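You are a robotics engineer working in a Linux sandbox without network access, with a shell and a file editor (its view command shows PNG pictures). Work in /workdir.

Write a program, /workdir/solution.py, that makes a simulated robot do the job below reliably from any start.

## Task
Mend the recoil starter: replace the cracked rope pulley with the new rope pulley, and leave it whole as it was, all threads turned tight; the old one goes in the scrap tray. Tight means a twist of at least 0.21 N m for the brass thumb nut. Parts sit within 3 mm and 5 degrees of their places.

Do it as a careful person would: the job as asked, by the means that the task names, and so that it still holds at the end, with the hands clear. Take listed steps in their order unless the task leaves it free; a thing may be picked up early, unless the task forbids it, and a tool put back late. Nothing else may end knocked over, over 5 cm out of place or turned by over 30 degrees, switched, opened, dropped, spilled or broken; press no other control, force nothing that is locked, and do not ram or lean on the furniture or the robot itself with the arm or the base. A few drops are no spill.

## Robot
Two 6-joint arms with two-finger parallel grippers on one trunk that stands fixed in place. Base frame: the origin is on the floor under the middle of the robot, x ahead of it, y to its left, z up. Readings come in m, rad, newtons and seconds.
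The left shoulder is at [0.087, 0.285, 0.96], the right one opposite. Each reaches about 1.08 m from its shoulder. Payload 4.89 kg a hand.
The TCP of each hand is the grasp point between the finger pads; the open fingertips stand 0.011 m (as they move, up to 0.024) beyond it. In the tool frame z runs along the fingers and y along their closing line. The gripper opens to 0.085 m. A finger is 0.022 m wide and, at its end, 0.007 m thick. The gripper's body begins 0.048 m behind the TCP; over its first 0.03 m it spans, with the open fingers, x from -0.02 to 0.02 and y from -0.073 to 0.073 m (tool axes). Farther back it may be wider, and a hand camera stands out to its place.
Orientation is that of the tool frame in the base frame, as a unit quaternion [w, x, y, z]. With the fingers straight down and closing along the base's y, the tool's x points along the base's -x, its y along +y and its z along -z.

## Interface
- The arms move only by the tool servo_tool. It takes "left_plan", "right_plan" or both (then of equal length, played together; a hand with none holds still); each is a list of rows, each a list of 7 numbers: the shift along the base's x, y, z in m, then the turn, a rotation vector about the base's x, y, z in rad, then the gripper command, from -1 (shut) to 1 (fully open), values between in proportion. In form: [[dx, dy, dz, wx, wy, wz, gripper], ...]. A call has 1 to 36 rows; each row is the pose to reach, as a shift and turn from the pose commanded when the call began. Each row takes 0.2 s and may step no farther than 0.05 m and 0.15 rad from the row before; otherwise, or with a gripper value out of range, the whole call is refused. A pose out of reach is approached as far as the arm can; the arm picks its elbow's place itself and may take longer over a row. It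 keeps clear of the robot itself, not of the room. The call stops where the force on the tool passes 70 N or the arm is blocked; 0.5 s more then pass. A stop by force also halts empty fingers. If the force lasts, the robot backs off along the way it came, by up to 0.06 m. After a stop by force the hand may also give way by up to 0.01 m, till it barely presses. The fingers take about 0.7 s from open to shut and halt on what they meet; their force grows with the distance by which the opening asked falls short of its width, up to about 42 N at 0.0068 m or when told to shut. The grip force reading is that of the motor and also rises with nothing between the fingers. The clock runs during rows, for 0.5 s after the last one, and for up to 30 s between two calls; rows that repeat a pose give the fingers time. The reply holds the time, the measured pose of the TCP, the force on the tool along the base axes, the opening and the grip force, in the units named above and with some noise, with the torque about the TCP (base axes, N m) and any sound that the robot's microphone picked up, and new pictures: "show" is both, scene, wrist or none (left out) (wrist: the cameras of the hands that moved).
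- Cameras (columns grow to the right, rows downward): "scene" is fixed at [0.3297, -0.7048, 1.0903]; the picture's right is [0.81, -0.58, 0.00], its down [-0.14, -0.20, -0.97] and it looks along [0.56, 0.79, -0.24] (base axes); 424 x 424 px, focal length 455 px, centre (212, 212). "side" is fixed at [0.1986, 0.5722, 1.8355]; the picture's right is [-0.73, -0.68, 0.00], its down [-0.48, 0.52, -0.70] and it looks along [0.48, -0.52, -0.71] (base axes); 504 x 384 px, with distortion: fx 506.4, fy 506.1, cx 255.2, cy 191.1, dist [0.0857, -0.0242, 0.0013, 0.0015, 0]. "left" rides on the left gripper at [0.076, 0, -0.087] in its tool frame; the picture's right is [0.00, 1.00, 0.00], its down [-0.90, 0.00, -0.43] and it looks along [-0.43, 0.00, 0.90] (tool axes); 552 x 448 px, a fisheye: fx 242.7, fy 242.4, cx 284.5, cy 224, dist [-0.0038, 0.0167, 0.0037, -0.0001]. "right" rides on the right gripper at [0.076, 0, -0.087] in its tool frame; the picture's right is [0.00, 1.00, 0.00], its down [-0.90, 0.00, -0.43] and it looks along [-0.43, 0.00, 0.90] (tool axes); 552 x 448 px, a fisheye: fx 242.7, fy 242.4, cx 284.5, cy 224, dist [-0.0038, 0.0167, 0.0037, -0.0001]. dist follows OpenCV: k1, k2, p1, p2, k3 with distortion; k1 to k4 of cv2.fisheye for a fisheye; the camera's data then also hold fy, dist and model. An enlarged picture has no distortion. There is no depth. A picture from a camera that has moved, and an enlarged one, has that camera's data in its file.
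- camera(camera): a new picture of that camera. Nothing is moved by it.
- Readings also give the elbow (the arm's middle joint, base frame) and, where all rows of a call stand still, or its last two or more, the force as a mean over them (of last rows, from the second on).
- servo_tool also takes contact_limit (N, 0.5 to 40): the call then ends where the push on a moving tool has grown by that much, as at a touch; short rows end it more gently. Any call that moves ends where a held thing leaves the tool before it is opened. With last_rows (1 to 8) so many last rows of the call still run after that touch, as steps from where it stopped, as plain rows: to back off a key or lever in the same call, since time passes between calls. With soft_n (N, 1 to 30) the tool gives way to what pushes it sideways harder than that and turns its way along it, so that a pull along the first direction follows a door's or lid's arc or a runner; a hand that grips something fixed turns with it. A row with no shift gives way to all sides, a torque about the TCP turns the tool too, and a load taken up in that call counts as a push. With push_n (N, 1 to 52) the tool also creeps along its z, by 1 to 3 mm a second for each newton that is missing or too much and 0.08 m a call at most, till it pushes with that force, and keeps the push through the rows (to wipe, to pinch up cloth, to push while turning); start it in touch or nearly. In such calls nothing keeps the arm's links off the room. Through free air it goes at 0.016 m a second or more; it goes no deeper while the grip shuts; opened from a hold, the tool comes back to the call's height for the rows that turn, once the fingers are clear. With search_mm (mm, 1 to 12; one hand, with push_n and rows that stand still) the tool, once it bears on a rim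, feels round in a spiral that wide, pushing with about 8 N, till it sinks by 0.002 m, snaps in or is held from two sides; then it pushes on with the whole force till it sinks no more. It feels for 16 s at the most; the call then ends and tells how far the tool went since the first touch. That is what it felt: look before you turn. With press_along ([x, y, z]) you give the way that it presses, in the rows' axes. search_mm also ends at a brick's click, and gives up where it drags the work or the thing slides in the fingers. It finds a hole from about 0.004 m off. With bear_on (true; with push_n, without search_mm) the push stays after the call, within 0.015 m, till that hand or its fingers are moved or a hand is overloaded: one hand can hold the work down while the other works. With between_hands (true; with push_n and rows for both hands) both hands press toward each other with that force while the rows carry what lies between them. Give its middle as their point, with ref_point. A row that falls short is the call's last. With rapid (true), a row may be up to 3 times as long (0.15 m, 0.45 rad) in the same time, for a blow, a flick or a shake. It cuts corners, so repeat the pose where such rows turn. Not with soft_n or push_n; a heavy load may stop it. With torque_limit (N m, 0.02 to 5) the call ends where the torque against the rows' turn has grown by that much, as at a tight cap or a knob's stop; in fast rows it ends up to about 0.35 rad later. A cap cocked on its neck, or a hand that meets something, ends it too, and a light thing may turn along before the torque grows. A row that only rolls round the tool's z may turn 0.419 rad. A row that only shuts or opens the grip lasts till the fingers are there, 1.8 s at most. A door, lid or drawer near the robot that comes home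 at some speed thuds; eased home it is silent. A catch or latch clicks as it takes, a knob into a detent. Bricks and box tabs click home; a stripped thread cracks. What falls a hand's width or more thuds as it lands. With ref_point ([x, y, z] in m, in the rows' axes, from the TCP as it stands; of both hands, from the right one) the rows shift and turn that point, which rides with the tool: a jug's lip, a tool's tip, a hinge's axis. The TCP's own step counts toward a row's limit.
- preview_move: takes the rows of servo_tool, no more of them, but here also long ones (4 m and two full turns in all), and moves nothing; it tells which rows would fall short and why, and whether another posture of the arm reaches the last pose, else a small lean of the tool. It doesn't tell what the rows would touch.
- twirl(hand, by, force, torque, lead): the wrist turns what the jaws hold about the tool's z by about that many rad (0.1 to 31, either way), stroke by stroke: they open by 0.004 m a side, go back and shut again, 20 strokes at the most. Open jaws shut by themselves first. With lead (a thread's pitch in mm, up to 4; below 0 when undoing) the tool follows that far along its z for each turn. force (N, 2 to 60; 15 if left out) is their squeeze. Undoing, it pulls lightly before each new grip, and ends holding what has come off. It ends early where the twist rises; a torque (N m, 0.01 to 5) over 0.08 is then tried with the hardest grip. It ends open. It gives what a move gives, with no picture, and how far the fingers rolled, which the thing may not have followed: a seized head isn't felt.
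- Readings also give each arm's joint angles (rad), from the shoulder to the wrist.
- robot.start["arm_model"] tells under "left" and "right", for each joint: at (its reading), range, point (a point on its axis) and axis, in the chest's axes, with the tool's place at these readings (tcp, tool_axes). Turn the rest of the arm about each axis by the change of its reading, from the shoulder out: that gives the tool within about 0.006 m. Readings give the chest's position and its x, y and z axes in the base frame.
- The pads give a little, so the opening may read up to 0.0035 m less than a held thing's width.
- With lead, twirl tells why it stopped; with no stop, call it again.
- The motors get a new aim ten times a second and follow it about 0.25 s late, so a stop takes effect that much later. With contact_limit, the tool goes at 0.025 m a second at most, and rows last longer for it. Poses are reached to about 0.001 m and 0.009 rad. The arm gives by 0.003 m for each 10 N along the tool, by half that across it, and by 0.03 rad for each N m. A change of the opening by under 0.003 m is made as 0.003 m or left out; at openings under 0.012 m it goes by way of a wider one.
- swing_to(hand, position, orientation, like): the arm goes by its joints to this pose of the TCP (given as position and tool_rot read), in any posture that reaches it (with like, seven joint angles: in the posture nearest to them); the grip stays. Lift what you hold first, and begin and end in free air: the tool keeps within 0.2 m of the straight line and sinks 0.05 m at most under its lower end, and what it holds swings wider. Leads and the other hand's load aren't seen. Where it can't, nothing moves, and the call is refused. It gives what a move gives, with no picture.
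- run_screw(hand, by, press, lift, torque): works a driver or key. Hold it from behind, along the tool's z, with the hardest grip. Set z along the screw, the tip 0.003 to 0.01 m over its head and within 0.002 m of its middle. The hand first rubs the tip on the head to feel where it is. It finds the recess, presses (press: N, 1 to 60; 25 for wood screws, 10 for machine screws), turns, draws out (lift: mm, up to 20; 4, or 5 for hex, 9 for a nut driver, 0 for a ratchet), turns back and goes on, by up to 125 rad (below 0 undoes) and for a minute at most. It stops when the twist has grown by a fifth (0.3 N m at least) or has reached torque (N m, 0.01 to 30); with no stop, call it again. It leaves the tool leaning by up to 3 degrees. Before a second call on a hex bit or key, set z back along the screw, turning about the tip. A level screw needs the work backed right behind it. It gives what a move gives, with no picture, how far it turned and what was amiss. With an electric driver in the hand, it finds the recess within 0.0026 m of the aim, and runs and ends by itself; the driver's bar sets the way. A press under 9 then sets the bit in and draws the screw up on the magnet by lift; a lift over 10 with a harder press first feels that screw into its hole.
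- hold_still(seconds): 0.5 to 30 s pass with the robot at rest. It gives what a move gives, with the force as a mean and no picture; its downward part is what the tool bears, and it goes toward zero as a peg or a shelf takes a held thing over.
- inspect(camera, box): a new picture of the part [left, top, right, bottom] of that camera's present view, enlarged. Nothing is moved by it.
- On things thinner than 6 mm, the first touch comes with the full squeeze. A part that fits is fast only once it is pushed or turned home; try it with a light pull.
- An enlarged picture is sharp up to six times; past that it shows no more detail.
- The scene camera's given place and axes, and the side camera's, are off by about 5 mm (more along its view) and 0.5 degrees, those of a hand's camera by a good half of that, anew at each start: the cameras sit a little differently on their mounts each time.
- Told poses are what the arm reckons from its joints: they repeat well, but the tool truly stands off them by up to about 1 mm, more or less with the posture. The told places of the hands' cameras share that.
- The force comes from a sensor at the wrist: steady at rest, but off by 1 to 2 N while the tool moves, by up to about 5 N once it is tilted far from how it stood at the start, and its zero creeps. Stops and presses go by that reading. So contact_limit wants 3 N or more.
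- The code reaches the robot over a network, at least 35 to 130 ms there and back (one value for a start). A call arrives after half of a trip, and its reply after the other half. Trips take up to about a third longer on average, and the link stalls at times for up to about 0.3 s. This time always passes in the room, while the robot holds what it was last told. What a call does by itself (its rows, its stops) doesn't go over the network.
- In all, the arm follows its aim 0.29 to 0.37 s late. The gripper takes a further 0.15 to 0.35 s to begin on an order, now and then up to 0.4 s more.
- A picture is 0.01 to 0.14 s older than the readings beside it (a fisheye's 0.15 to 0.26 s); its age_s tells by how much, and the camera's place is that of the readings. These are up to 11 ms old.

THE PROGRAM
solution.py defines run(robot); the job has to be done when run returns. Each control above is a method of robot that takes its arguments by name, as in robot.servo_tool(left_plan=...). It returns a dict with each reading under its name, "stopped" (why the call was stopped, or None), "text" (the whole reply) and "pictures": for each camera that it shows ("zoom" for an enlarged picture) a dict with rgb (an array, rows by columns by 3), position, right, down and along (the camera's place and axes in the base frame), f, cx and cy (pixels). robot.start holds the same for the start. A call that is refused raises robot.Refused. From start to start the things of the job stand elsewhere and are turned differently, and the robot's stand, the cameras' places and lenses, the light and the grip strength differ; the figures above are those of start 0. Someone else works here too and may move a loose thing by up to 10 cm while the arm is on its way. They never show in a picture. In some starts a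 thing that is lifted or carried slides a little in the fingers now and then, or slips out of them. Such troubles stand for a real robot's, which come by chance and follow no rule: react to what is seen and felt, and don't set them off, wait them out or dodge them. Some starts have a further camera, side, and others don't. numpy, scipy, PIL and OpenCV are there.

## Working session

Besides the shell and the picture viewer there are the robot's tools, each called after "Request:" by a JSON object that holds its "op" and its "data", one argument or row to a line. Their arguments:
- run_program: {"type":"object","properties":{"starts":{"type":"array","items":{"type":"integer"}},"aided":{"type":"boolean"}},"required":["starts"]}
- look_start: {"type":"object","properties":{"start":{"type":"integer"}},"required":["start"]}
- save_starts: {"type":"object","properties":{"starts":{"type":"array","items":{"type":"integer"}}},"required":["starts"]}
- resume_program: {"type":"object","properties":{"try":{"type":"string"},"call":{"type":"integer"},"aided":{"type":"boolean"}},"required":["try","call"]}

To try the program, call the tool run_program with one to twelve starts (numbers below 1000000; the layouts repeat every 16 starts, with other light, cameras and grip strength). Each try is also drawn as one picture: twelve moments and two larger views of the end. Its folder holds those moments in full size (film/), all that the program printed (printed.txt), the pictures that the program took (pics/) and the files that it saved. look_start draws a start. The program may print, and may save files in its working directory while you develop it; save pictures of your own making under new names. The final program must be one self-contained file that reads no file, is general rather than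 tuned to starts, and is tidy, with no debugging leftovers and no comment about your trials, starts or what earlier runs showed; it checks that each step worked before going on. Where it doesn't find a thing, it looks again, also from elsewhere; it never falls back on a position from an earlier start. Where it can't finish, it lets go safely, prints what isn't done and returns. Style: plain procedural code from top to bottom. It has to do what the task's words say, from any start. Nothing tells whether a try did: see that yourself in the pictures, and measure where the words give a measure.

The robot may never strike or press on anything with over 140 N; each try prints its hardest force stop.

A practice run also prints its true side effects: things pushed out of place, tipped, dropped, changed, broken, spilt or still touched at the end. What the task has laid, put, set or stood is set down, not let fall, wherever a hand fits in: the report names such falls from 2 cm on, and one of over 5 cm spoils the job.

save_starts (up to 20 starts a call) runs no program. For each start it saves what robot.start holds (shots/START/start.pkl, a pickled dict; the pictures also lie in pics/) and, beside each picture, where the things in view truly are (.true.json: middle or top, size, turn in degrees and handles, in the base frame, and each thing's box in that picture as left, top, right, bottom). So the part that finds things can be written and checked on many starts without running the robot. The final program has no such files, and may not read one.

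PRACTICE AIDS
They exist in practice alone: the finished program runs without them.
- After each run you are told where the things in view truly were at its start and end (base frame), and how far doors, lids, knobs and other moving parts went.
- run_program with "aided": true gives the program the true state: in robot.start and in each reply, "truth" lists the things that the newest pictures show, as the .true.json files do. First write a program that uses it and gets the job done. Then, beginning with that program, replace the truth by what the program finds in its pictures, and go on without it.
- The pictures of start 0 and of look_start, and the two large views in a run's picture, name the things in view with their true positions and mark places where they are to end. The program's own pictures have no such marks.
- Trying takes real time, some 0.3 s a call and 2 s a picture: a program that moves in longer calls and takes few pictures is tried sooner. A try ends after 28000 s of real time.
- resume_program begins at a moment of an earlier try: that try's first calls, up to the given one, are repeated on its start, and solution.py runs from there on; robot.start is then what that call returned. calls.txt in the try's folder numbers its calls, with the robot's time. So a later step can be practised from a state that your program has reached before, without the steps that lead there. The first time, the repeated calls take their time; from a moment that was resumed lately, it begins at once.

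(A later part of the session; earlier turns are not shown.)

```bash
cd /workdir && cat mk.sh && wc -l dev/*.py && cat dev/p1.py
```

```text
#!/bin/sh
cd /workdir
if [ "$1" = final ]; then cat dev/p1.py dev/p2.py > solution.py; else cat dev/p1.py dev/p2.py dev/wrap.py > solution.py; fi
python3 -m py_compile solution.py && (python3 -m pyflakes solution.py 2>/dev/null; true)
    81 dev/base.py
    21 dev/e1.py
    12 dev/e2.py
    26 dev/e3.py
    38 dev/e4.py
    28 dev/e5.py
    12 dev/e6.py
   371 dev/p1.py
   368 dev/p1_v1.py
   700 dev/p2.py
   686 dev/p2_v1.py
    57 dev/wrap.py
  2400 total
"""Replace the cracked rope pulley of a recoil starter.

The left hand strips the starter (thumb nut, friction plate, two pawls), lays the cracked
pulley in the scrap tray, fits the new pulley and builds the starter up again. A pulley that
one hand cannot carry all the way changes hands on a bare spot of the bench. Things are found
by fitting their edges in the pictures of the hand cameras. Poses are 4 x 4 matrices in the
base frame; a thing's own frame has its origin in the middle of its foot and z up.
"""
from types import SimpleNamespace

import cv2
import numpy as np
from numpy.linalg import inv, norm
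from scipy.optimize import least_squares
from scipy.spatial.transform import Rotation

MM = 0.001
DEG = np.pi / 180


class Trouble(Exception):
    """A step did not go as it should."""


# ---------------------------------------------------------------- poses

def frame(position=(0, 0, 0), turn=(0, 0, 0)):
    pose = np.eye(4)
    pose[:3, :3] = Rotation.from_rotvec(turn).as_matrix()
    pose[:3, 3] = position
    return pose


def upright(position, yaw=0.0):
    return frame(position, (0, 0, yaw))


def raised(pose, height):
    return frame((0, 0, height)) @ pose


def apply(pose, points):
    return points @ pose[:3, :3].T + pose[:3, 3]


def turn_of(pose):
    return Rotation.from_matrix(pose[:3, :3]).as_rotvec()


def yaw_of(pose):
    return np.arctan2(-pose[0, 1], pose[1, 1])


def tilt_of(pose):
    return np.arccos(np.clip(pose[2, 2], -1, 1))


def apart(a, b):
    """Level distance between two poses."""
    return norm(a[:2, 3] - b[:2, 3])


def wrap(angle, period=2 * np.pi):
    return (angle + period / 2) % period - period / 2


# ---------------------------------------------------------------- shapes (drawn in mm)
# An edge point is (x, y, z, tangent x, tangent y, foot). Outlines run anticlockwise. The foot
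# of a wall shows only from the side that the wall faces. A solid is an upright cylinder
# (radius, bottom, top) on the thing's axis that hides what lies behind it.

def ring(radius, z, centre=(0, 0), foot=0):
    angle = np.linspace(0, 2 * np.pi, int(12 * np.sqrt(radius)), endpoint=False)
    cos, sin = np.cos(angle), np.sin(angle)
    return np.column_stack([(centre[0] + radius * cos) * MM, (centre[1] + radius * sin) * MM,
                            np.full_like(angle, z * MM), -sin, cos, np.full_like(angle, foot)])


def outline(corners, z, spacing, foot=0):
    points = []
    for start, end in zip(np.array(corners), np.roll(corners, -1, axis=0)):
        length = norm(end - start)
        count = max(1, int(length / spacing))
        for share in (np.arange(count) + 1) / (count + 1):
            x, y = start + share * (end - start)
            points.append([x * MM, y * MM, z * MM, *(end - start) / length, foot])
    return np.array(points)


def rectangle(x, y):
    return [(x, y), (-x, y), (-x, -y), (x, -y)]


def make_shape(edges, solids, face, warmth, period=0.0, **sizes):
    """face: points of even colour; warmth: range of (red - blue) / (red + blue) there;
    period: turn after which it looks the same (0 if round)."""
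    edges = np.vstack(edges)
    radius, height = norm(edges[:, :2], axis=1).max(), edges[:, 2].max()
    return SimpleNamespace(edges=edges, solids=np.reshape(solids, (-1, 3)) * MM, face=face[:, :3],
                           warmth=warmth, period=period, radius=radius, height=height,
                           bulk=[(radius, height)], **{k: v * MM for k, v in sizes.items()})


WINDOW = np.array([(30, -5.95), (43.6, -8.65), (43.6, 8.65), (30, 5.95)])
PIN_OFFSET = 19
PULLEY_EDGES = [ring(58, 15), outline(WINDOW, 15, 1.5), outline(-WINDOW, 15, 1.5),
                ring(29, 15, foot=1), ring(28.9, 30.5), ring(7.2, 30.7),
                ring(1.7, 40, (0, PIN_OFFSET)), ring(1.7, 40, (0, -PIN_OFFSET))]
PULLEY_SOLIDS = [(58, 0, 14), (29, 15, 30)]
PAWL_BORE = -10.5
PAWL_OUTLINE = [(9.5, -3.95), (16.3, -0.5), (9.5, 3.95)] + [
    (PAWL_BORE + 5.8 * np.cos(a), 5.8 * np.sin(a)) for a in np.linspace(43, 317, 21) * DEG]

# width: across the grip; opening: of the fingers on the way to it; grip: height of their tips;
# slack: how far one picture may misjudge its level.
NEW_PULLEY = make_shape(PULLEY_EDGES, PULLEY_SOLIDS, ring(50, 15), (-0.2, 0.11), np.pi,
                        width=57, opening=80, grip=19, slack=0.6)
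OLD_PULLEY = make_shape(PULLEY_EDGES, PULLEY_SOLIDS, ring(50, 15), (0.11, 0.45), np.pi,
                        width=57, opening=80, grip=19, slack=0.6)
PAWL = make_shape([outline(PAWL_OUTLINE, 10.7, 1), outline(PAWL_OUTLINE, 0.2, 2, foot=1),
                   ring(3.45, 10.7, (PAWL_BORE, 0))],
                  [], outline(rectangle(5, 2), 10.7, 1), (0.25, 1), 2 * np.pi,
                  width=32.6, opening=44, grip=2.5, slack=1.1)
PLATE = make_shape([ring(26.55, 3), ring(11.9, 3, foot=1), ring(11.6, 14), ring(4.9, 14)],
                   [(12, 3, 13)], ring(20, 3), (-0.25, 0.2),
                   width=24, opening=42, grip=4.5, slack=0.9)
NUT = make_shape([ring(13.5, 15), ring(13.9, 3, foot=1), ring(4.7, 15)],
                 [(14, 0, 14)], ring(9, 15), (0.3, 1),
                 width=27.5, opening=44, grip=2.5, slack=1.1)
HOUSING = make_shape([outline(rectangle(78, 85), 9, 6), ring(68, 36), ring(64.9, 36)],
                     [(68, 9, 33)], ring(66.5, 36), (0.08, 1), np.pi, slack=np.inf)
TRAY = make_shape([outline(rectangle(79.6, 74.3), 26, 6)], [],
                  outline(rectangle(72, 67), 10, 10), (-0.4, 0.12), np.pi, slack=np.inf)

# Seats in the housing's frame; the pawls' in the pulley's.
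PULLEY_SEAT = frame((0, 0, 20 * MM))
PLATE_SEAT = frame((0, 0, 63 * MM))
NUT_SEAT = frame((0, 0, 77 * MM))
PAWL_SEATS = [upright((0, 0, 0), side) @ upright((0, -PIN_OFFSET * MM, 31 * MM), 28 * DEG)
              @ frame((-PAWL_BORE * MM, 0, 0)) for side in (np.pi, 0)]
STUD_TOP = 86 * MM
BOARD_THICKNESS = 6 * MM
TRAY_FLOOR = 4 * MM

HOUSING.bulk = [(HOUSING.radius, 0.018), (0.07, HOUSING.height), (0.007, STUD_TOP)]

STARTER = SimpleNamespace(**vars(HOUSING))
STARTER.edges = np.vstack([HOUSING.edges] + [
    shape.edges + [0, 0, seat[2, 3], 0, 0, 0]
    for shape, seat in ((OLD_PULLEY, PULLEY_SEAT), (PLATE, PLATE_SEAT), (NUT, NUT_SEAT))])
STARTER.solids = np.array([(68, 9, 33), (29, 35, 50), (27, 63, 65), (12, 66, 77), (14, 77, 91)]) * MM
STARTER.height, STARTER.slack = NUT_SEAT[2, 3] + NUT.height, 3 * MM


# ---------------------------------------------------------------- seeing

FREE = np.array([5 * MM] * 3 + [5 * DEG] * 3)
FLAT = FREE * [1, 1, 0, 0, 0, 1]
LEAST_SCORE = 0.45


def finger_reach(width):
    """How far the fingertips stand beyond the TCP at this opening."""
    return np.sqrt(0.0575 ** 2 - (width / 2 - 0.0055) ** 2) - 0.033


def project(lens, camera, points):
    local = (points - camera[:3, 3]) @ camera[:3, :3]
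    if lens.get("model") == "fisheye":
        radius = np.hypot(local[..., 0], local[..., 1]) + 1e-9
        angle = np.arctan2(radius, local[..., 2])
        scale = angle * np.polyval([*lens["dist"][::-1], 1], angle ** 2) / radius
    else:
        scale = 1 / np.maximum(local[..., 2], 1e-3)
    focal = [lens["f"], lens.get("fy", lens["f"])]
    return local[..., :2] * scale[..., None] * focal + [lens["cx"], lens["cy"]]


def sample(image, pixels):
    grid = (pixels.reshape(len(pixels), -1, 2) - 0.5).astype(np.float32)
    values = cv2.remap(image, grid, None, cv2.INTER_LINEAR, borderMode=cv2.BORDER_REPLICATE)
    return values.reshape(*pixels.shape[:-1], -1)


def colours(view, points):
    return sample(view.image, project(view.lens, view.camera, points))


def edge_field(image):
    """Per pixel a complex number: size 0 to 1 for the edge's strength, angle twice its direction."""
    image = cv2.GaussianBlur(np.log(image + 20), (0, 0), 0.8)
    along = (cv2.Sobel(image, -1, 0, 1) - 1j * cv2.Sobel(image, -1, 1, 0)) / 8
    return (along ** 2).sum(-1) / ((abs(along) ** 2).sum(-1) + 0.0006)


def make_view(hand, picture):
    camera = np.eye(4)
    camera[:3] = np.column_stack([picture[key] for key in ("right", "down", "along", "position")])
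    image = cv2.GaussianBlur(np.ascontiguousarray(picture["rgb"], np.float32), (0, 0), 0.9)
    return SimpleNamespace(lens=picture, camera=camera @ hand.correction, image=image,
                           field=edge_field(image), tool=hand.pose, width=hand.width,
                           held=hand.held and (hand.held.shape, hand.pose @ hand.hold))


def behind_solids(shape, pose, points, eye):
    points, eye = apply(inv(pose), points), apply(inv(pose), eye)
    slope = (eye - points)[:, :2] / np.maximum(eye[2] - points[:, 2:], 1e-3)
    nearest = -(points[:, :2] * slope).sum(1) / ((slope ** 2).sum(1) + 1e-9)
    hidden = np.zeros(len(points), bool)
    for radius, bottom, top in shape.solids:
        rise = np.clip(nearest, np.maximum(bottom - points[:, 2], 0), top - points[:, 2])
        passing = norm(points[:, :2] + rise[:, None] * slope, axis=1)
        hidden |= (points[:, 2] < top) & (passing < radius - 0.5 * MM)
    return hidden


def in_sight(view, points):
    """Which points lie in the picture and not behind the gripper."""
    pixels = project(view.lens, view.camera, points)
    seen = ((pixels > 5) & (pixels < np.array(view.image.shape[1::-1]) - 5)).all(-1)
    local, eye = apply(inv(view.tool), points), apply(inv(view.tool), view.camera[:3, 3])
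    for x in (0.011, 0, -0.011):
        share = (x - eye[0]) / np.minimum(local[..., 0] - eye[0], -1e-6)
        y, z = (eye[k] + share * (local[..., k] - eye[k]) for k in (1, 2))
        finger = (abs(y) > view.width / 2) & (abs(y) < view.width / 2 + 0.008 + 0.6 * (0.02 - z))
        seen &= ~((share < 1) & (z < finger_reach(view.width) + MM) & (finger | (z < -0.03)))
    return seen


def unhidden(view, shape, pose, points):
    """Which of the shape's points are in sight, past the shape itself and a held thing."""
    points, eye = apply(pose, points), view.camera[:3, 3]
    seen = in_sight(view, points) & ~behind_solids(shape, pose, points, eye)
    if view.held and view.held[0] is not shape:
        seen &= ~behind_solids(*view.held, points, eye)
    return seen


def visible_edges(view, shape, pose):
    edges = shape.edges
    toward = apply(inv(pose), view.camera[:3, 3])[:2] - edges[:, :2]
    facing = toward[:, 0] * edges[:, 4] - toward[:, 1] * edges[:, 3] > 0.02
    return edges[unhidden(view, shape, pose, edges[:, :3]) & (facing | (edges[:, 5] == 0))]


def draw_edges(view, edges, pose):
    """Where these edge points fall in the picture, and their directions there."""
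    points = apply(pose, edges[:, :3])
    pixels = project(view.lens, view.camera, points)
    along = project(view.lens, view.camera, points + 1e-4 * edges[:, 3:5] @ pose[:3, :2].T) - pixels
    return pixels, along / norm(along, axis=1, keepdims=True)


def score(view, shape, pose):
    """How well the picture shows the shape at this pose: about 0 for not at all, 1 at most."""
    edges = visible_edges(view, shape, pose)
    face = shape.face[unhidden(view, shape, pose, shape.face)]
    if len(edges) < len(shape.edges) / 5 or len(face) == 0:
        return 0.0
    red, _, blue = colours(view, apply(pose, face)).T
    warmth = np.median((red - blue) / (red + blue + 5))
    if not shape.warmth[0] <= warmth <= shape.warmth[1]:
        return 0.0
    pixels, along = draw_edges(view, edges, pose)
    field = view.field[pixels[:, 1].astype(int), pixels[:, 0].astype(int)]
    return float((field * (along[:, 0] - 1j * along[:, 1]) ** 2).real.mean())


def match(view, shape, pose, reach):
    """Pair the shape's edge points with the picture's edges up to reach pixels beside them."""
    edges = visible_edges(view, shape, pose)
    if len(edges) == 0:
        return None
    pixels, along = draw_edges(view, edges, pose)
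    across = along[:, ::-1] * [-1, 1]
    steps = np.arange(-reach - 1.5, reach + 1.6, 0.5)
    lines = pixels[:, None] + steps[:, None] * across[:, None]
    profile = sum(sample(view.image, lines + k * along[:, None]) for k in (-2, 0, 2)) / 3
    slope = norm(profile[:, 2:] - profile[:, :-2], axis=2) / (profile.mean((1, 2))[:, None] + 20)
    before, middle, after, steps = slope[:, :-2], slope[:, 1:-1], slope[:, 2:], steps[2:-2]
    peaks = middle * ((middle > before) & (middle >= after))
    best = np.arange(len(edges)), (np.sqrt(peaks) * np.exp(-(steps / reach) ** 2)).argmax(1)
    bend = np.minimum(before[best] - 2 * middle[best] + after[best], -1e-9)
    offset = steps[best[1]] + np.clip(0.25 * (before[best] - after[best]) / bend, -0.5, 0.5)
    weight = (peaks[best] > 0.015) * np.sqrt(peaks[best] / (peaks[best] + 0.1))
    return view, edges[:, :3], pixels + offset[:, None] * across, across, weight


def solve(pairings, pose, leeway, tolerance, camera_leeway=np.zeros(6)):
    """The pose, and the correction of the camera, that bring paired edges together."""
    def unpack(x):
        shift, correction = x[:6] * leeway, x[6:] * camera_leeway
        return pose @ frame(shift[:3], shift[3:]), frame(correction[:3], correction[3:])

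    def misfit(x):
        placed, correction = unpack(x)
        terms = [x]
        for view, points, pixels, across, weight in pairings:
            drawn = project(view.lens, view.camera @ correction, apply(placed, points))
            off = ((drawn - pixels) * across).sum(1) / tolerance
            terms.append(weight * tolerance * np.sign(off) * np.sqrt(np.log1p(off ** 2)))
        return np.concatenate(terms)

    return unpack(least_squares(misfit, np.zeros(12), max_nfev=15).x)


def fit(view, shape, pose, leeway, reaches):
    for reach in reaches:
        pairing = match(view, shape, pose, reach)
        if pairing:
            pose, _ = solve([pairing], pose, leeway, reach / 4)
    return pose


def scan(view, shape, guess, spread, count):
    """The likeliest poses in the plane of the guess, up to spread from it."""
    step = min(shape.radius / 22, 2.5 * MM)
    inner, margin = int(spread / step) + 1, int(shape.radius / step) + 2
    axis = np.arange(-inner - margin, inner + margin + 1) * step
    x, y = np.meshgrid(axis, axis)
    edges = shape.edges[shape.edges[:, 5] == 0][::2]
    fields = {}
    for z in np.unique(edges[:, 2]):
        points = apply(guess, np.dstack([x, y, np.full_like(x, z)]))
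        fields[z] = (edge_field(colours(view, points)) * in_sight(view, points)).astype(np.complex64)
    size = 2 * inner + 1
    best, best_yaw = np.full((size, size), -np.inf), np.zeros((size, size))
    for yaw in np.arange(0, shape.period + 1e-6, 2 * step / shape.radius):
        spin = np.exp(1j * yaw)
        total = np.zeros((size, size), np.float32)
        for px, py, z, tx, ty, _ in edges:
            cell = complex(px, py) * spin / step
            row, column = margin + round(cell.imag), margin + round(cell.real)
            expected = complex(complex(tx, ty) * spin).conjugate() ** 2
            total += (fields[z][row:row + size, column:column + size] * expected).real
        best_yaw[total > best] = yaw
        best = np.maximum(best, total)
    poses = []
    for _ in range(count):
        row, column = np.unravel_index(best.argmax(), best.shape)
        poses.append(guess @ upright(((column - inner) * step, (row - inner) * step, 0),
                                     best_yaw[row, column]))
        best[max(row - 6, 0):row + 7, max(column - 6, 0):column + 7] = -np.inf
    return poses


def locate(view, shape, guess, spread):
    """The shape's pose in the picture, or None.

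    It keeps the guess's level and tilt unless the picture speaks against them."""
    def rate(pose):
        return score(view, shape, pose)

    def level_fit(pose, level):
        shift = inv(guess) @ pose
        return fit(view, shape, guess @ upright((*shift[:2, 3], level), yaw_of(shift)), FLAT, (6, 3, 2))

    starts = [guess] + scan(view, shape, guess, spread, 1 if spread < shape.radius else 5)
    starts = [fit(view, shape, pose, FLAT, (10,)) for pose in starts]
    free = max((fit(view, shape, pose, FREE, (10, 6, 4, 2)) for pose in starts), key=rate)
    shift = inv(guess) @ free
    poses = [level_fit(pose, 0) for pose in starts + [free]]
    if abs(shift[2, 3]) > shape.slack:
        poses.append(level_fit(free, shift[2, 3]))
    if tilt_of(shift) > max(2 * DEG, shape.slack / shape.radius):
        poses.append(free)
    pose = max(poses, key=rate)
    if rate(pose) < LEAST_SCORE:
        return None
    turn = yaw_of(inv(guess) @ pose)
    return pose @ upright((0, 0, 0), (wrap(turn, shape.period) if shape.period else 0) - turn)
```

```bash
cd /workdir && sed -n 1,430p dev/p2.py
```

```text
# ---------------------------------------------------------------- moving

TOUCH = 3.0            # N
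WRIST_RANGE = 2.88     # rad to either side; a full stroke is then eleven flats of the nut
UPRIGHT_REACH = 0.905  # from the arm's first axis, with the fingers straight down
MOST_LEAN = 0.55
HOVER = 0.06


def make_hand(robot, name):
    arm = robot.start["arm_model"][name]
    hand = SimpleNamespace(robot=robot, name=name, command=1.0, held=None, hold=None,
                           shoulder=np.add(arm["point"][0], robot.start["chest position"])[:2],
                           wrist_sense=np.sign(arm["axis"][-1][2]),
                           correction=np.eye(4), calibrated=False)
    view = make_view(hand, read(hand, robot.start)["pictures"][name])
    hand.lens, hand.mount, hand.aim = view.lens, inv(hand.pose) @ view.camera, hand.pose
    return hand


def read(hand, reply):
    w, x, y, z = reply[hand.name + "_tool_rot"]
    hand.pose = frame(reply[hand.name + "_position"], Rotation.from_quat([x, y, z, w]).as_rotvec())
    hand.width = reply[hand.name + "_grip_width"]
    hand.twist = reply[hand.name + "_ft_torque"][2]
    hand.wrist = reply[hand.name + "_joint angles"][-1] * hand.wrist_sense
    return reply


def look(hand, centre, radius):
    """A picture from the hand's camera, enlarged to show this far round a point."""
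    camera = hand.pose @ hand.mount @ hand.correction
    half = hand.lens["f"] * radius / norm(centre - camera[:3, 3])
    if half > 170:
        return make_view(hand, hand.robot.camera(camera=hand.name)["pictures"][hand.name])
    size = np.array(hand.lens["rgb"].shape[1::-1])
    middle = np.clip(project(hand.lens, camera, centre), half, size - half)
    box = [int(v) for v in (*(middle - half), *(middle + half))]
    return make_view(hand, hand.robot.inspect(camera=hand.name, box=box)["pictures"]["zoom"])


def spot_check(hand, thing, spread):
    """Look for a thing close to where it should be. Returns its pose or None."""
    middle = apply(thing.pose, np.array([0, 0, min(thing.shape.height, 0.04) / 2]))
    return locate(look(hand, middle, thing.shape.radius + spread), thing.shape, thing.pose, spread)


def step_between(start, goal):
    return np.concatenate([goal[:3, 3] - start[:3, 3], turn_of(goal @ inv(start))])


def stepped(pose, step):
    return frame(pose[:3, 3] + step[:3], turn_of(frame(turn=step[3:]) @ pose))


def servo(hand, rows, **limits):
    """Play the rows and tell whether something stopped them.

    Rows count from the commanded pose, round which the arm lands with some scatter;
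    hand.aim is a running estimate of that pose."""
    plan = [[*map(float, row), hand.command] for row in rows]
    reply = read(hand, hand.robot.servo_tool(**{hand.name + "_plan": plan}, **limits))
    if np.any(rows):
        hand.aim = stepped(hand.aim, rows[-1])
        miss = step_between(hand.aim, hand.pose)
        lost = reply["stopped"] or norm(miss[:3]) > 3 * MM or norm(miss[3:]) > 2 * DEG
        hand.aim = hand.pose if lost else stepped(hand.aim, miss / 3)
    thing = hand.held
    if thing:
        thing.pose = hand.pose @ hand.hold
        if hand.width < thing.shape.width - 4.5 * MM:
            hand.held, thing.fallen = None, True
            raise Trouble("it slipped out of the fingers")
    return bool(reply["stopped"])


def set_fingers(hand, width):
    hand.command = float(np.clip(width / 0.0425 - 1, -1, 1))
    servo(hand, np.zeros((2, 6)))


def roll(hand, angle, rise=0.0, **limits):
    """Turn the wrist, anticlockwise as seen from above."""
    count = int(abs(angle) / 0.41) + 1
    whole = np.array([0, 0, rise, *(-angle * hand.aim[:3, 2])])
    return servo(hand, [whole * k / count for k in range(1, count + 1)], **limits)


def move(hand, goal, step=0.035, floor=lambda position: 0):
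    """Go straight to the goal, but nowhere lower than floor(position)."""
    turn = wrap(hand.wrist + yaw_of(goal) - yaw_of(hand.pose)) - hand.wrist
    if abs(turn) > 1.3:
        roll(hand, turn)
    start, whole = hand.aim[:3, 3], step_between(hand.aim, goal)
    count = min(int(max(norm(whole[:3]) / step, norm(whole[3:]) / 0.14)) + 1, 34)
    rows = [whole * min(k / count, 1) for k in range(1, count + 3)]
    for row in rows:
        row[2] = max(row[2], floor(start + row[:3]) - start[2])
    stopped = servo(hand, rows)
    miss = step_between(hand.pose, goal)
    if stopped or norm(miss[:3]) > 6 * MM or norm(miss[3:]) > 3 * DEG:
        raise Trouble(f"the {hand.name} hand cannot get there")


def rise(hand, height):
    """Go straight up, as far as the arm reaches."""
    count = int(height / 0.025) + 1
    return servo(hand, [[0, 0, height * min(k / count, 1), 0, 0, 0] for k in range(1, count + 3)])


def sink(hand, goal, step, push=TOUCH):
    """Go down to the goal or to the first touch. Returns the height left over the goal."""
    whole = step_between(hand.aim, goal)
    count = min(int(abs(whole[2]) / step) + 1, 34)
    rows = [[*whole[:2], whole[2] * min(k / count, 1), *whole[3:]] for k in range(1, count + 3)]
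    servo(hand, rows, contact_limit=push)
    return hand.pose[2, 3] - goal[2, 3]


def travel(hand, goal):
    """Go to the goal, gaining height first."""
    if apart(hand.pose, goal) > 5 * MM and goal[2, 3] > hand.pose[2, 3] + 3 * MM:
        rise(hand, min(goal[2, 3] - hand.pose[2, 3], 0.08))
    move(hand, goal)


def tool_pose(position, yaw, lean=0.0):
    """Fingers down, leaning toward yaw, with the camera behind them."""
    return upright(position, yaw) @ frame(turn=(0, np.pi - lean, 0))


def bearing(hand, pose):
    x, y = pose[:2, 3] - hand.shoulder
    return np.arctan2(y, x)


def lean_for(hand, pose):
    """How far the fingers must lean outward to reach that far."""
    return max(norm(pose[:2, 3] - hand.shoulder) - UPRIGHT_REACH, 0) / 0.21


def withdraw(hand):
    rest = tool_pose((hand.shoulder[0] + 0.45, hand.shoulder[1], 1.05), 0)
    if apart(hand.pose, rest) > 0.02:
        travel(hand, rest)


# ---------------------------------------------------------------- finding

def make_thing(name, shape, position=(0, 0, 0), seat=None):
    return SimpleNamespace(name=name, shape=shape, pose=frame(position), seat=seat, fallen=False)


def overlook(hand, position, radius):
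    """A picture from high over a place, or from as near to that as the arm gets."""
    out = position[:2] - (0.08, 0) - hand.shoulder
    over = hand.shoulder + out * min(1, 0.82 / norm(out))
    travel(hand, tool_pose((*over, position[2] + 0.25), 0, 0.2))
    return look(hand, position, radius)


def search(hand, thing, spread, levels=(0,)):
    """Look widely for a thing, from one place after another."""
    guess = upright(thing.pose[:3, 3], yaw_of(thing.pose))
    for side in ((0, 0, 0), (0, 0.12, 0), (0, -0.12, 0), (-0.12, 0, 0), (0.1, 0, 0)):
        view = overlook(hand, guess[:3, 3] + side, spread)
        for level in levels:
            pose = locate(view, thing.shape, raised(frame(side) @ guess, level), spread)
            if pose is not None:
                thing.pose = upright(pose[:3, 3], yaw_of(pose))
                return
    raise Trouble(f"the {thing.name} is nowhere to be seen")


def find(hand, thing, hover):
    """Bring the hand to hover(), which follows the thing's pose, and measure the thing from there."""
    for _ in range(4):
        travel(hand, hover())
        pose = spot_check(hand, thing, 0.02)
        if pose is None:
            search(hand, thing, 0.16)
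            continue
        thing.pose = pose
        if apart(hand.pose, hover()) < 0.015:
            return
    raise Trouble(f"the {thing.name} cannot be made out from close by")


def find_from_above(hand, thing):
    def hover():
        lean = lean_for(hand, thing.pose)
        return tool_pose(thing.pose[:3, 3] + (0, 0, 0.145), bearing(hand, thing.pose) if lean else 0, lean)

    find(hand, thing, hover)


def confirm(hand, thing, spread):
    """Measure a thing again from where the hand is."""
    pose = spot_check(hand, thing, spread)
    if pose is None:
        raise Trouble(f"the {thing.name} is not where it should be")
    thing.pose = pose


def calibrate(hand, thing, hover, opening, height):
    """Learn how the camera sits on the hand: from views of a thing at three turns of the wrist,
    and from its level, felt at this height over its foot with the fingers at this opening."""
    find(hand, thing, lambda: raised(hover(), 0.01))
    above, pairings = hand.pose, []
    for turn in (1.4, -1.4, 0):
        move(hand, above @ frame(turn=(0, 0, turn)))
        view = look(hand, thing.pose[:3, 3] + (0, 0, height / 2), thing.shape.radius * 0.5 + 0.04)
        pose = locate(view, thing.shape, thing.pose, 0.02)
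        if pose is None:
            raise Trouble(f"lost sight of the {thing.name}")
        pairings.append(match(view, thing.shape, fit(view, thing.shape, pose, FREE, (3, 2)), 2))
    camera_leeway = np.array([3 * MM, 3 * MM, 6 * MM] + [0.3 * DEG] * 3)
    leeway = FREE * [1, 1, 0, 1, 1, 1]
    thing.pose, _ = solve(pairings, thing.pose, leeway, 20, camera_leeway)

    set_fingers(hand, opening)
    tips = np.array([(x, 0, finger_reach(opening)) for x in (-0.011, 0.011)])
    goal = hover()
    goal = raised(goal, thing.pose[2, 3] + height - apply(goal, tips)[:, 2].min())
    move(hand, raised(goal, 0.02))
    if not 2 * MM < sink(hand, raised(goal, -0.018), 1.5 * MM) < 0.034:
        raise Trouble(f"the {thing.name} is not where the fingers feel for it")
    thing.pose[2, 3] = apply(hand.pose, tips)[:, 2].min() - height
    rise(hand, 0.025)
    pose, correction = solve(pairings, thing.pose, leeway, 2, camera_leeway)
    for view, *_ in pairings:
        view.camera = view.camera @ correction
        if score(view, thing.shape, pose) < LEAST_SCORE:
            raise Trouble(f"the views of the {thing.name} disagree")
    thing.pose = upright(pose[:3, 3], yaw_of(pose))
    hand.correction, hand.calibrated = hand.correction @ correction, True


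def map_bench(job):
    """Note for each point of the bench how far the bare green top reaches round it."""
    step = 4 * MM
    x, y = np.meshgrid(np.arange(-0.36, 0.2, step), np.arange(-0.65, 0.45, step))
    job.grid = job.starter.pose[:3, 3] + np.dstack([x, y, np.full_like(x, -BOARD_THICKNESS)])
    bare = np.zeros(x.shape, bool)
    for hand, side in ((job.right, -0.35), (job.left, 0)):
        view = overlook(hand, job.starter.pose[:3, 3] + (-0.03, side, 0), 1.0)
        red, green, blue = cv2.split(cv2.GaussianBlur(colours(view, job.grid), (0, 0), 0.7))
        tint = np.dstack([(green - other) / (green + other + 10) for other in (red, blue)])
        seen = in_sight(view, job.grid) & (green > 25) & (abs(y - side) < 0.38)
        greenness = tint.min(axis=2)
        bench = np.median(tint[seen & (greenness > np.percentile(greenness[seen], 70))], axis=0)
        bare |= seen & (tint > bench - (0.06, 0.035)).all(axis=2)
    bare = np.pad(cv2.medianBlur(bare.astype(np.uint8), 5), 1)
    job.room = cv2.distanceTransform(bare, cv2.DIST_L2, cv2.DIST_MASK_PRECISE)[1:-1, 1:-1] * step


def free_spot(job, thing, hands, near):
    """A bare spot for the thing, near a point and in easy reach of these hands."""
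    room = job.room
    for other in job.parts + [job.tray, job.starter] + job.obstacles:
        if other is not thing:
            distance = norm(job.grid[..., :2] - other.pose[:2, 3], axis=2)
            room = np.minimum(room, distance - other.shape.radius)
    for hand in hands:
        room = room * (norm(job.grid[..., :2] - hand.shoulder, axis=2) < UPRIGHT_REACH - 0.02)
    wanted = max(thing.shape.radius + 8 * MM, 0.055)
    merit = 30 * np.minimum(room, wanted) - norm(job.grid[..., :2] - near, axis=2)
    best = np.unravel_index(merit.argmax(), merit.shape)
    if room[best] < 0.7 * wanted:
        raise Trouble("there is no free spot on the bench")
    return job.grid[best]


# ---------------------------------------------------------------- handling

def grip_pose(hand, thing, lean):
    """Pawls are taken by their ends, pulleys by the hub with a window toward the camera."""
    shape, outward = thing.shape, bearing(hand, thing.pose)
    if shape is PAWL:
        yaw = yaw_of(thing.pose) + np.pi / 2
        if abs(wrap(yaw - outward)) > 2.7:
            yaw += np.pi
    elif lean:
        yaw = outward
    else:
        yaw = wrap(yaw_of(thing.pose), np.pi) if shape.period else 0
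    pads = thing.pose[:3, 3] + (0, 0, shape.grip + 4 * MM + 0.011 * np.sin(lean))
    return tool_pose(pads, outward, lean) @ upright((0, 0, 4 * MM - finger_reach(shape.width)), outward - yaw)


def reach_for(hand, thing, least_lean=0.0):
    """Bring the open fingers round a thing and see that it is still between them."""
    def grip():
        lean = max(lean_for(hand, thing.pose), least_lean)
        if lean > MOST_LEAN:
            raise Trouble(f"it is too far for the {hand.name} hand")
        return grip_pose(hand, thing, lean)

    def hover():
        return raised(grip(), HOVER)

    shape = thing.shape
    if not hand.calibrated:
        calibrate(hand, thing, hover, shape.opening, 15 * MM)
    set_fingers(hand, shape.opening)
    find(hand, thing, hover)
    move(hand, raised(grip(), 0.045))
    if sink(hand, grip(), 5 * MM) > 1.5 * MM:
        raise Trouble("the fingers met something on the way down")
    pose = spot_check(hand, thing, 8 * MM)
    if pose is None or apart(pose, thing.pose) > (shape.opening - shape.width) / 3:
        raise Trouble("it is no longer between the fingers")
    thing.pose = pose
    move(hand, grip())


def close_on(hand, thing, squeeze=8 * MM):
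    set_fingers(hand, thing.shape.width - squeeze)
    if abs(hand.width - thing.shape.width) > 3 * MM:
        set_fingers(hand, thing.shape.opening)
        raise Trouble("the fingers did not close on it properly")
    hand.held, hand.hold = thing, inv(hand.pose) @ thing.pose


def check_hold(hand):
    """Measure how the held thing sits in the fingers."""
    confirm(hand, hand.held, 8 * MM)
    hand.hold = inv(hand.pose) @ hand.held.pose


def take(hand, thing, least_lean=0.0):
    reach_for(hand, thing, least_lean)
    close_on(hand, thing)


def safe_level(job, thing, position):
    """The lowest level at which a carried thing clears all that stands round this position."""
    level = job.starter.pose[2, 3] + 0.018
    for other in job.parts + [job.tray, job.starter]:
        if other is not thing:
            distance = norm(position[:2] - other.pose[:2, 3]) - thing.shape.radius - 0.012
            for radius, height in other.shape.bulk:
                level = max(level, other.pose[2, 3] + height + 6 * MM - max(distance - radius, 0))
    return level


def carry(job, hand, pose):
    """Lift the held thing and bring it over this pose, keeping it just clear of what is below."""
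    thing, goal = hand.held, pose @ inv(hand.hold)
    drop = hand.pose[2, 3] - thing.pose[2, 3]

    def floor(position):
        return safe_level(job, thing, position) + drop

    height = floor(hand.pose[:3, 3]) - hand.pose[2, 3]
    if height > 2 * MM and rise(hand, height):
        raise Trouble("it is caught on something")
    move(hand, raised(goal, floor(goal[:3, 3]) - goal[2, 3]), 0.02, floor)


def carrying_pose(hand, position):
    """The held thing's pose at this position, upright and turned as suits the arm."""
    leaning = hand.pose[2, 2] > -0.998
    yaw = bearing(hand, frame(position)) if leaning else 0
    return upright(position, yaw_of(hand.held.pose) + yaw - yaw_of(hand.pose))


def lower_onto(hand, pose, slack):
    """Lower the held thing till it stands at this pose; tell whether it does."""
    check_hold(hand)
    goal = pose @ inv(hand.hold)
    sink(hand, raised(goal, slack + 4 * MM), 5 * MM)
    return abs(sink(hand, raised(goal, -slack - 2 * MM), 2 * MM) - slack - 2 * MM) < slack


def release(hand, level):
    """Let go, back off and see that the thing stands at this level as it was set."""
    thing, hand.held = hand.held, None
    set_fingers(hand, thing.shape.opening)
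    rise(hand, HOVER)
    thing.pose = upright((*thing.pose[:2, 3], level), yaw_of(thing.pose))
    confirm(hand, thing, 0.015)


def park(job, hand, hands=()):
    """Set the held thing on the bench, on the hand's side or where all these hands reach it."""
    thing = hand.held
    beside = hand is job.left and not hands
    near = job.starter.pose[:2, 3] + (-0.04, 0.15) if beside else thing.pose[:2, 3] * (1, 0.5)
    spot = carrying_pose(hand, free_spot(job, thing, hands or [hand], near))
    carry(job, hand, spot)
    if not lower_onto(hand, spot, 4 * MM):
        job.obstacles.append(make_thing("obstacle", NUT, spot[:3, 3]))
        raise Trouble("the spot on the bench is not free")
    release(hand, spot[2, 3])


def hand_over(job, thing, giver, taker):
    map_bench(job)
    withdraw(taker)
    take(giver, thing)
    park(job, giver, [giver, taker])
    withdraw(giver)


def fetch(job, thing, seat):
    """Take the thing and carry it over its seat, given in the housing's frame. Returns the seat."""
    hand, period = job.left, thing.shape.period

    def seat_pose():
        pose = job.starter.pose @ seat
        turn = yaw_of(thing.pose) - yaw_of(hand.pose) - yaw_of(pose)
        return pose @ upright((0, 0, 0), turn - wrap(turn, period) if period else turn)

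    find_from_above(hand, job.starter)
    take(hand, thing)
    carry(job, hand, seat_pose())
    confirm(hand, job.starter, 8 * MM)
    return seat_pose()


def slide_on(hand, seat, depth):
    """Slide the held thing down its pin, whose top is depth over the seat, feeling round for it."""
    for x, y in ((0, 0), (0, 0), (1, 0), (-1, 0), (0, 1), (0, -1), (2, 0), (-2, 0)):
        check_hold(hand)
        if tilt_of(hand.held.pose) > 8 * DEG:
            raise Trouble("it has turned in the fingers")
        goal = seat @ inv(hand.hold) @ frame((0.8 * MM * x, 0.8 * MM * y, 0))
```

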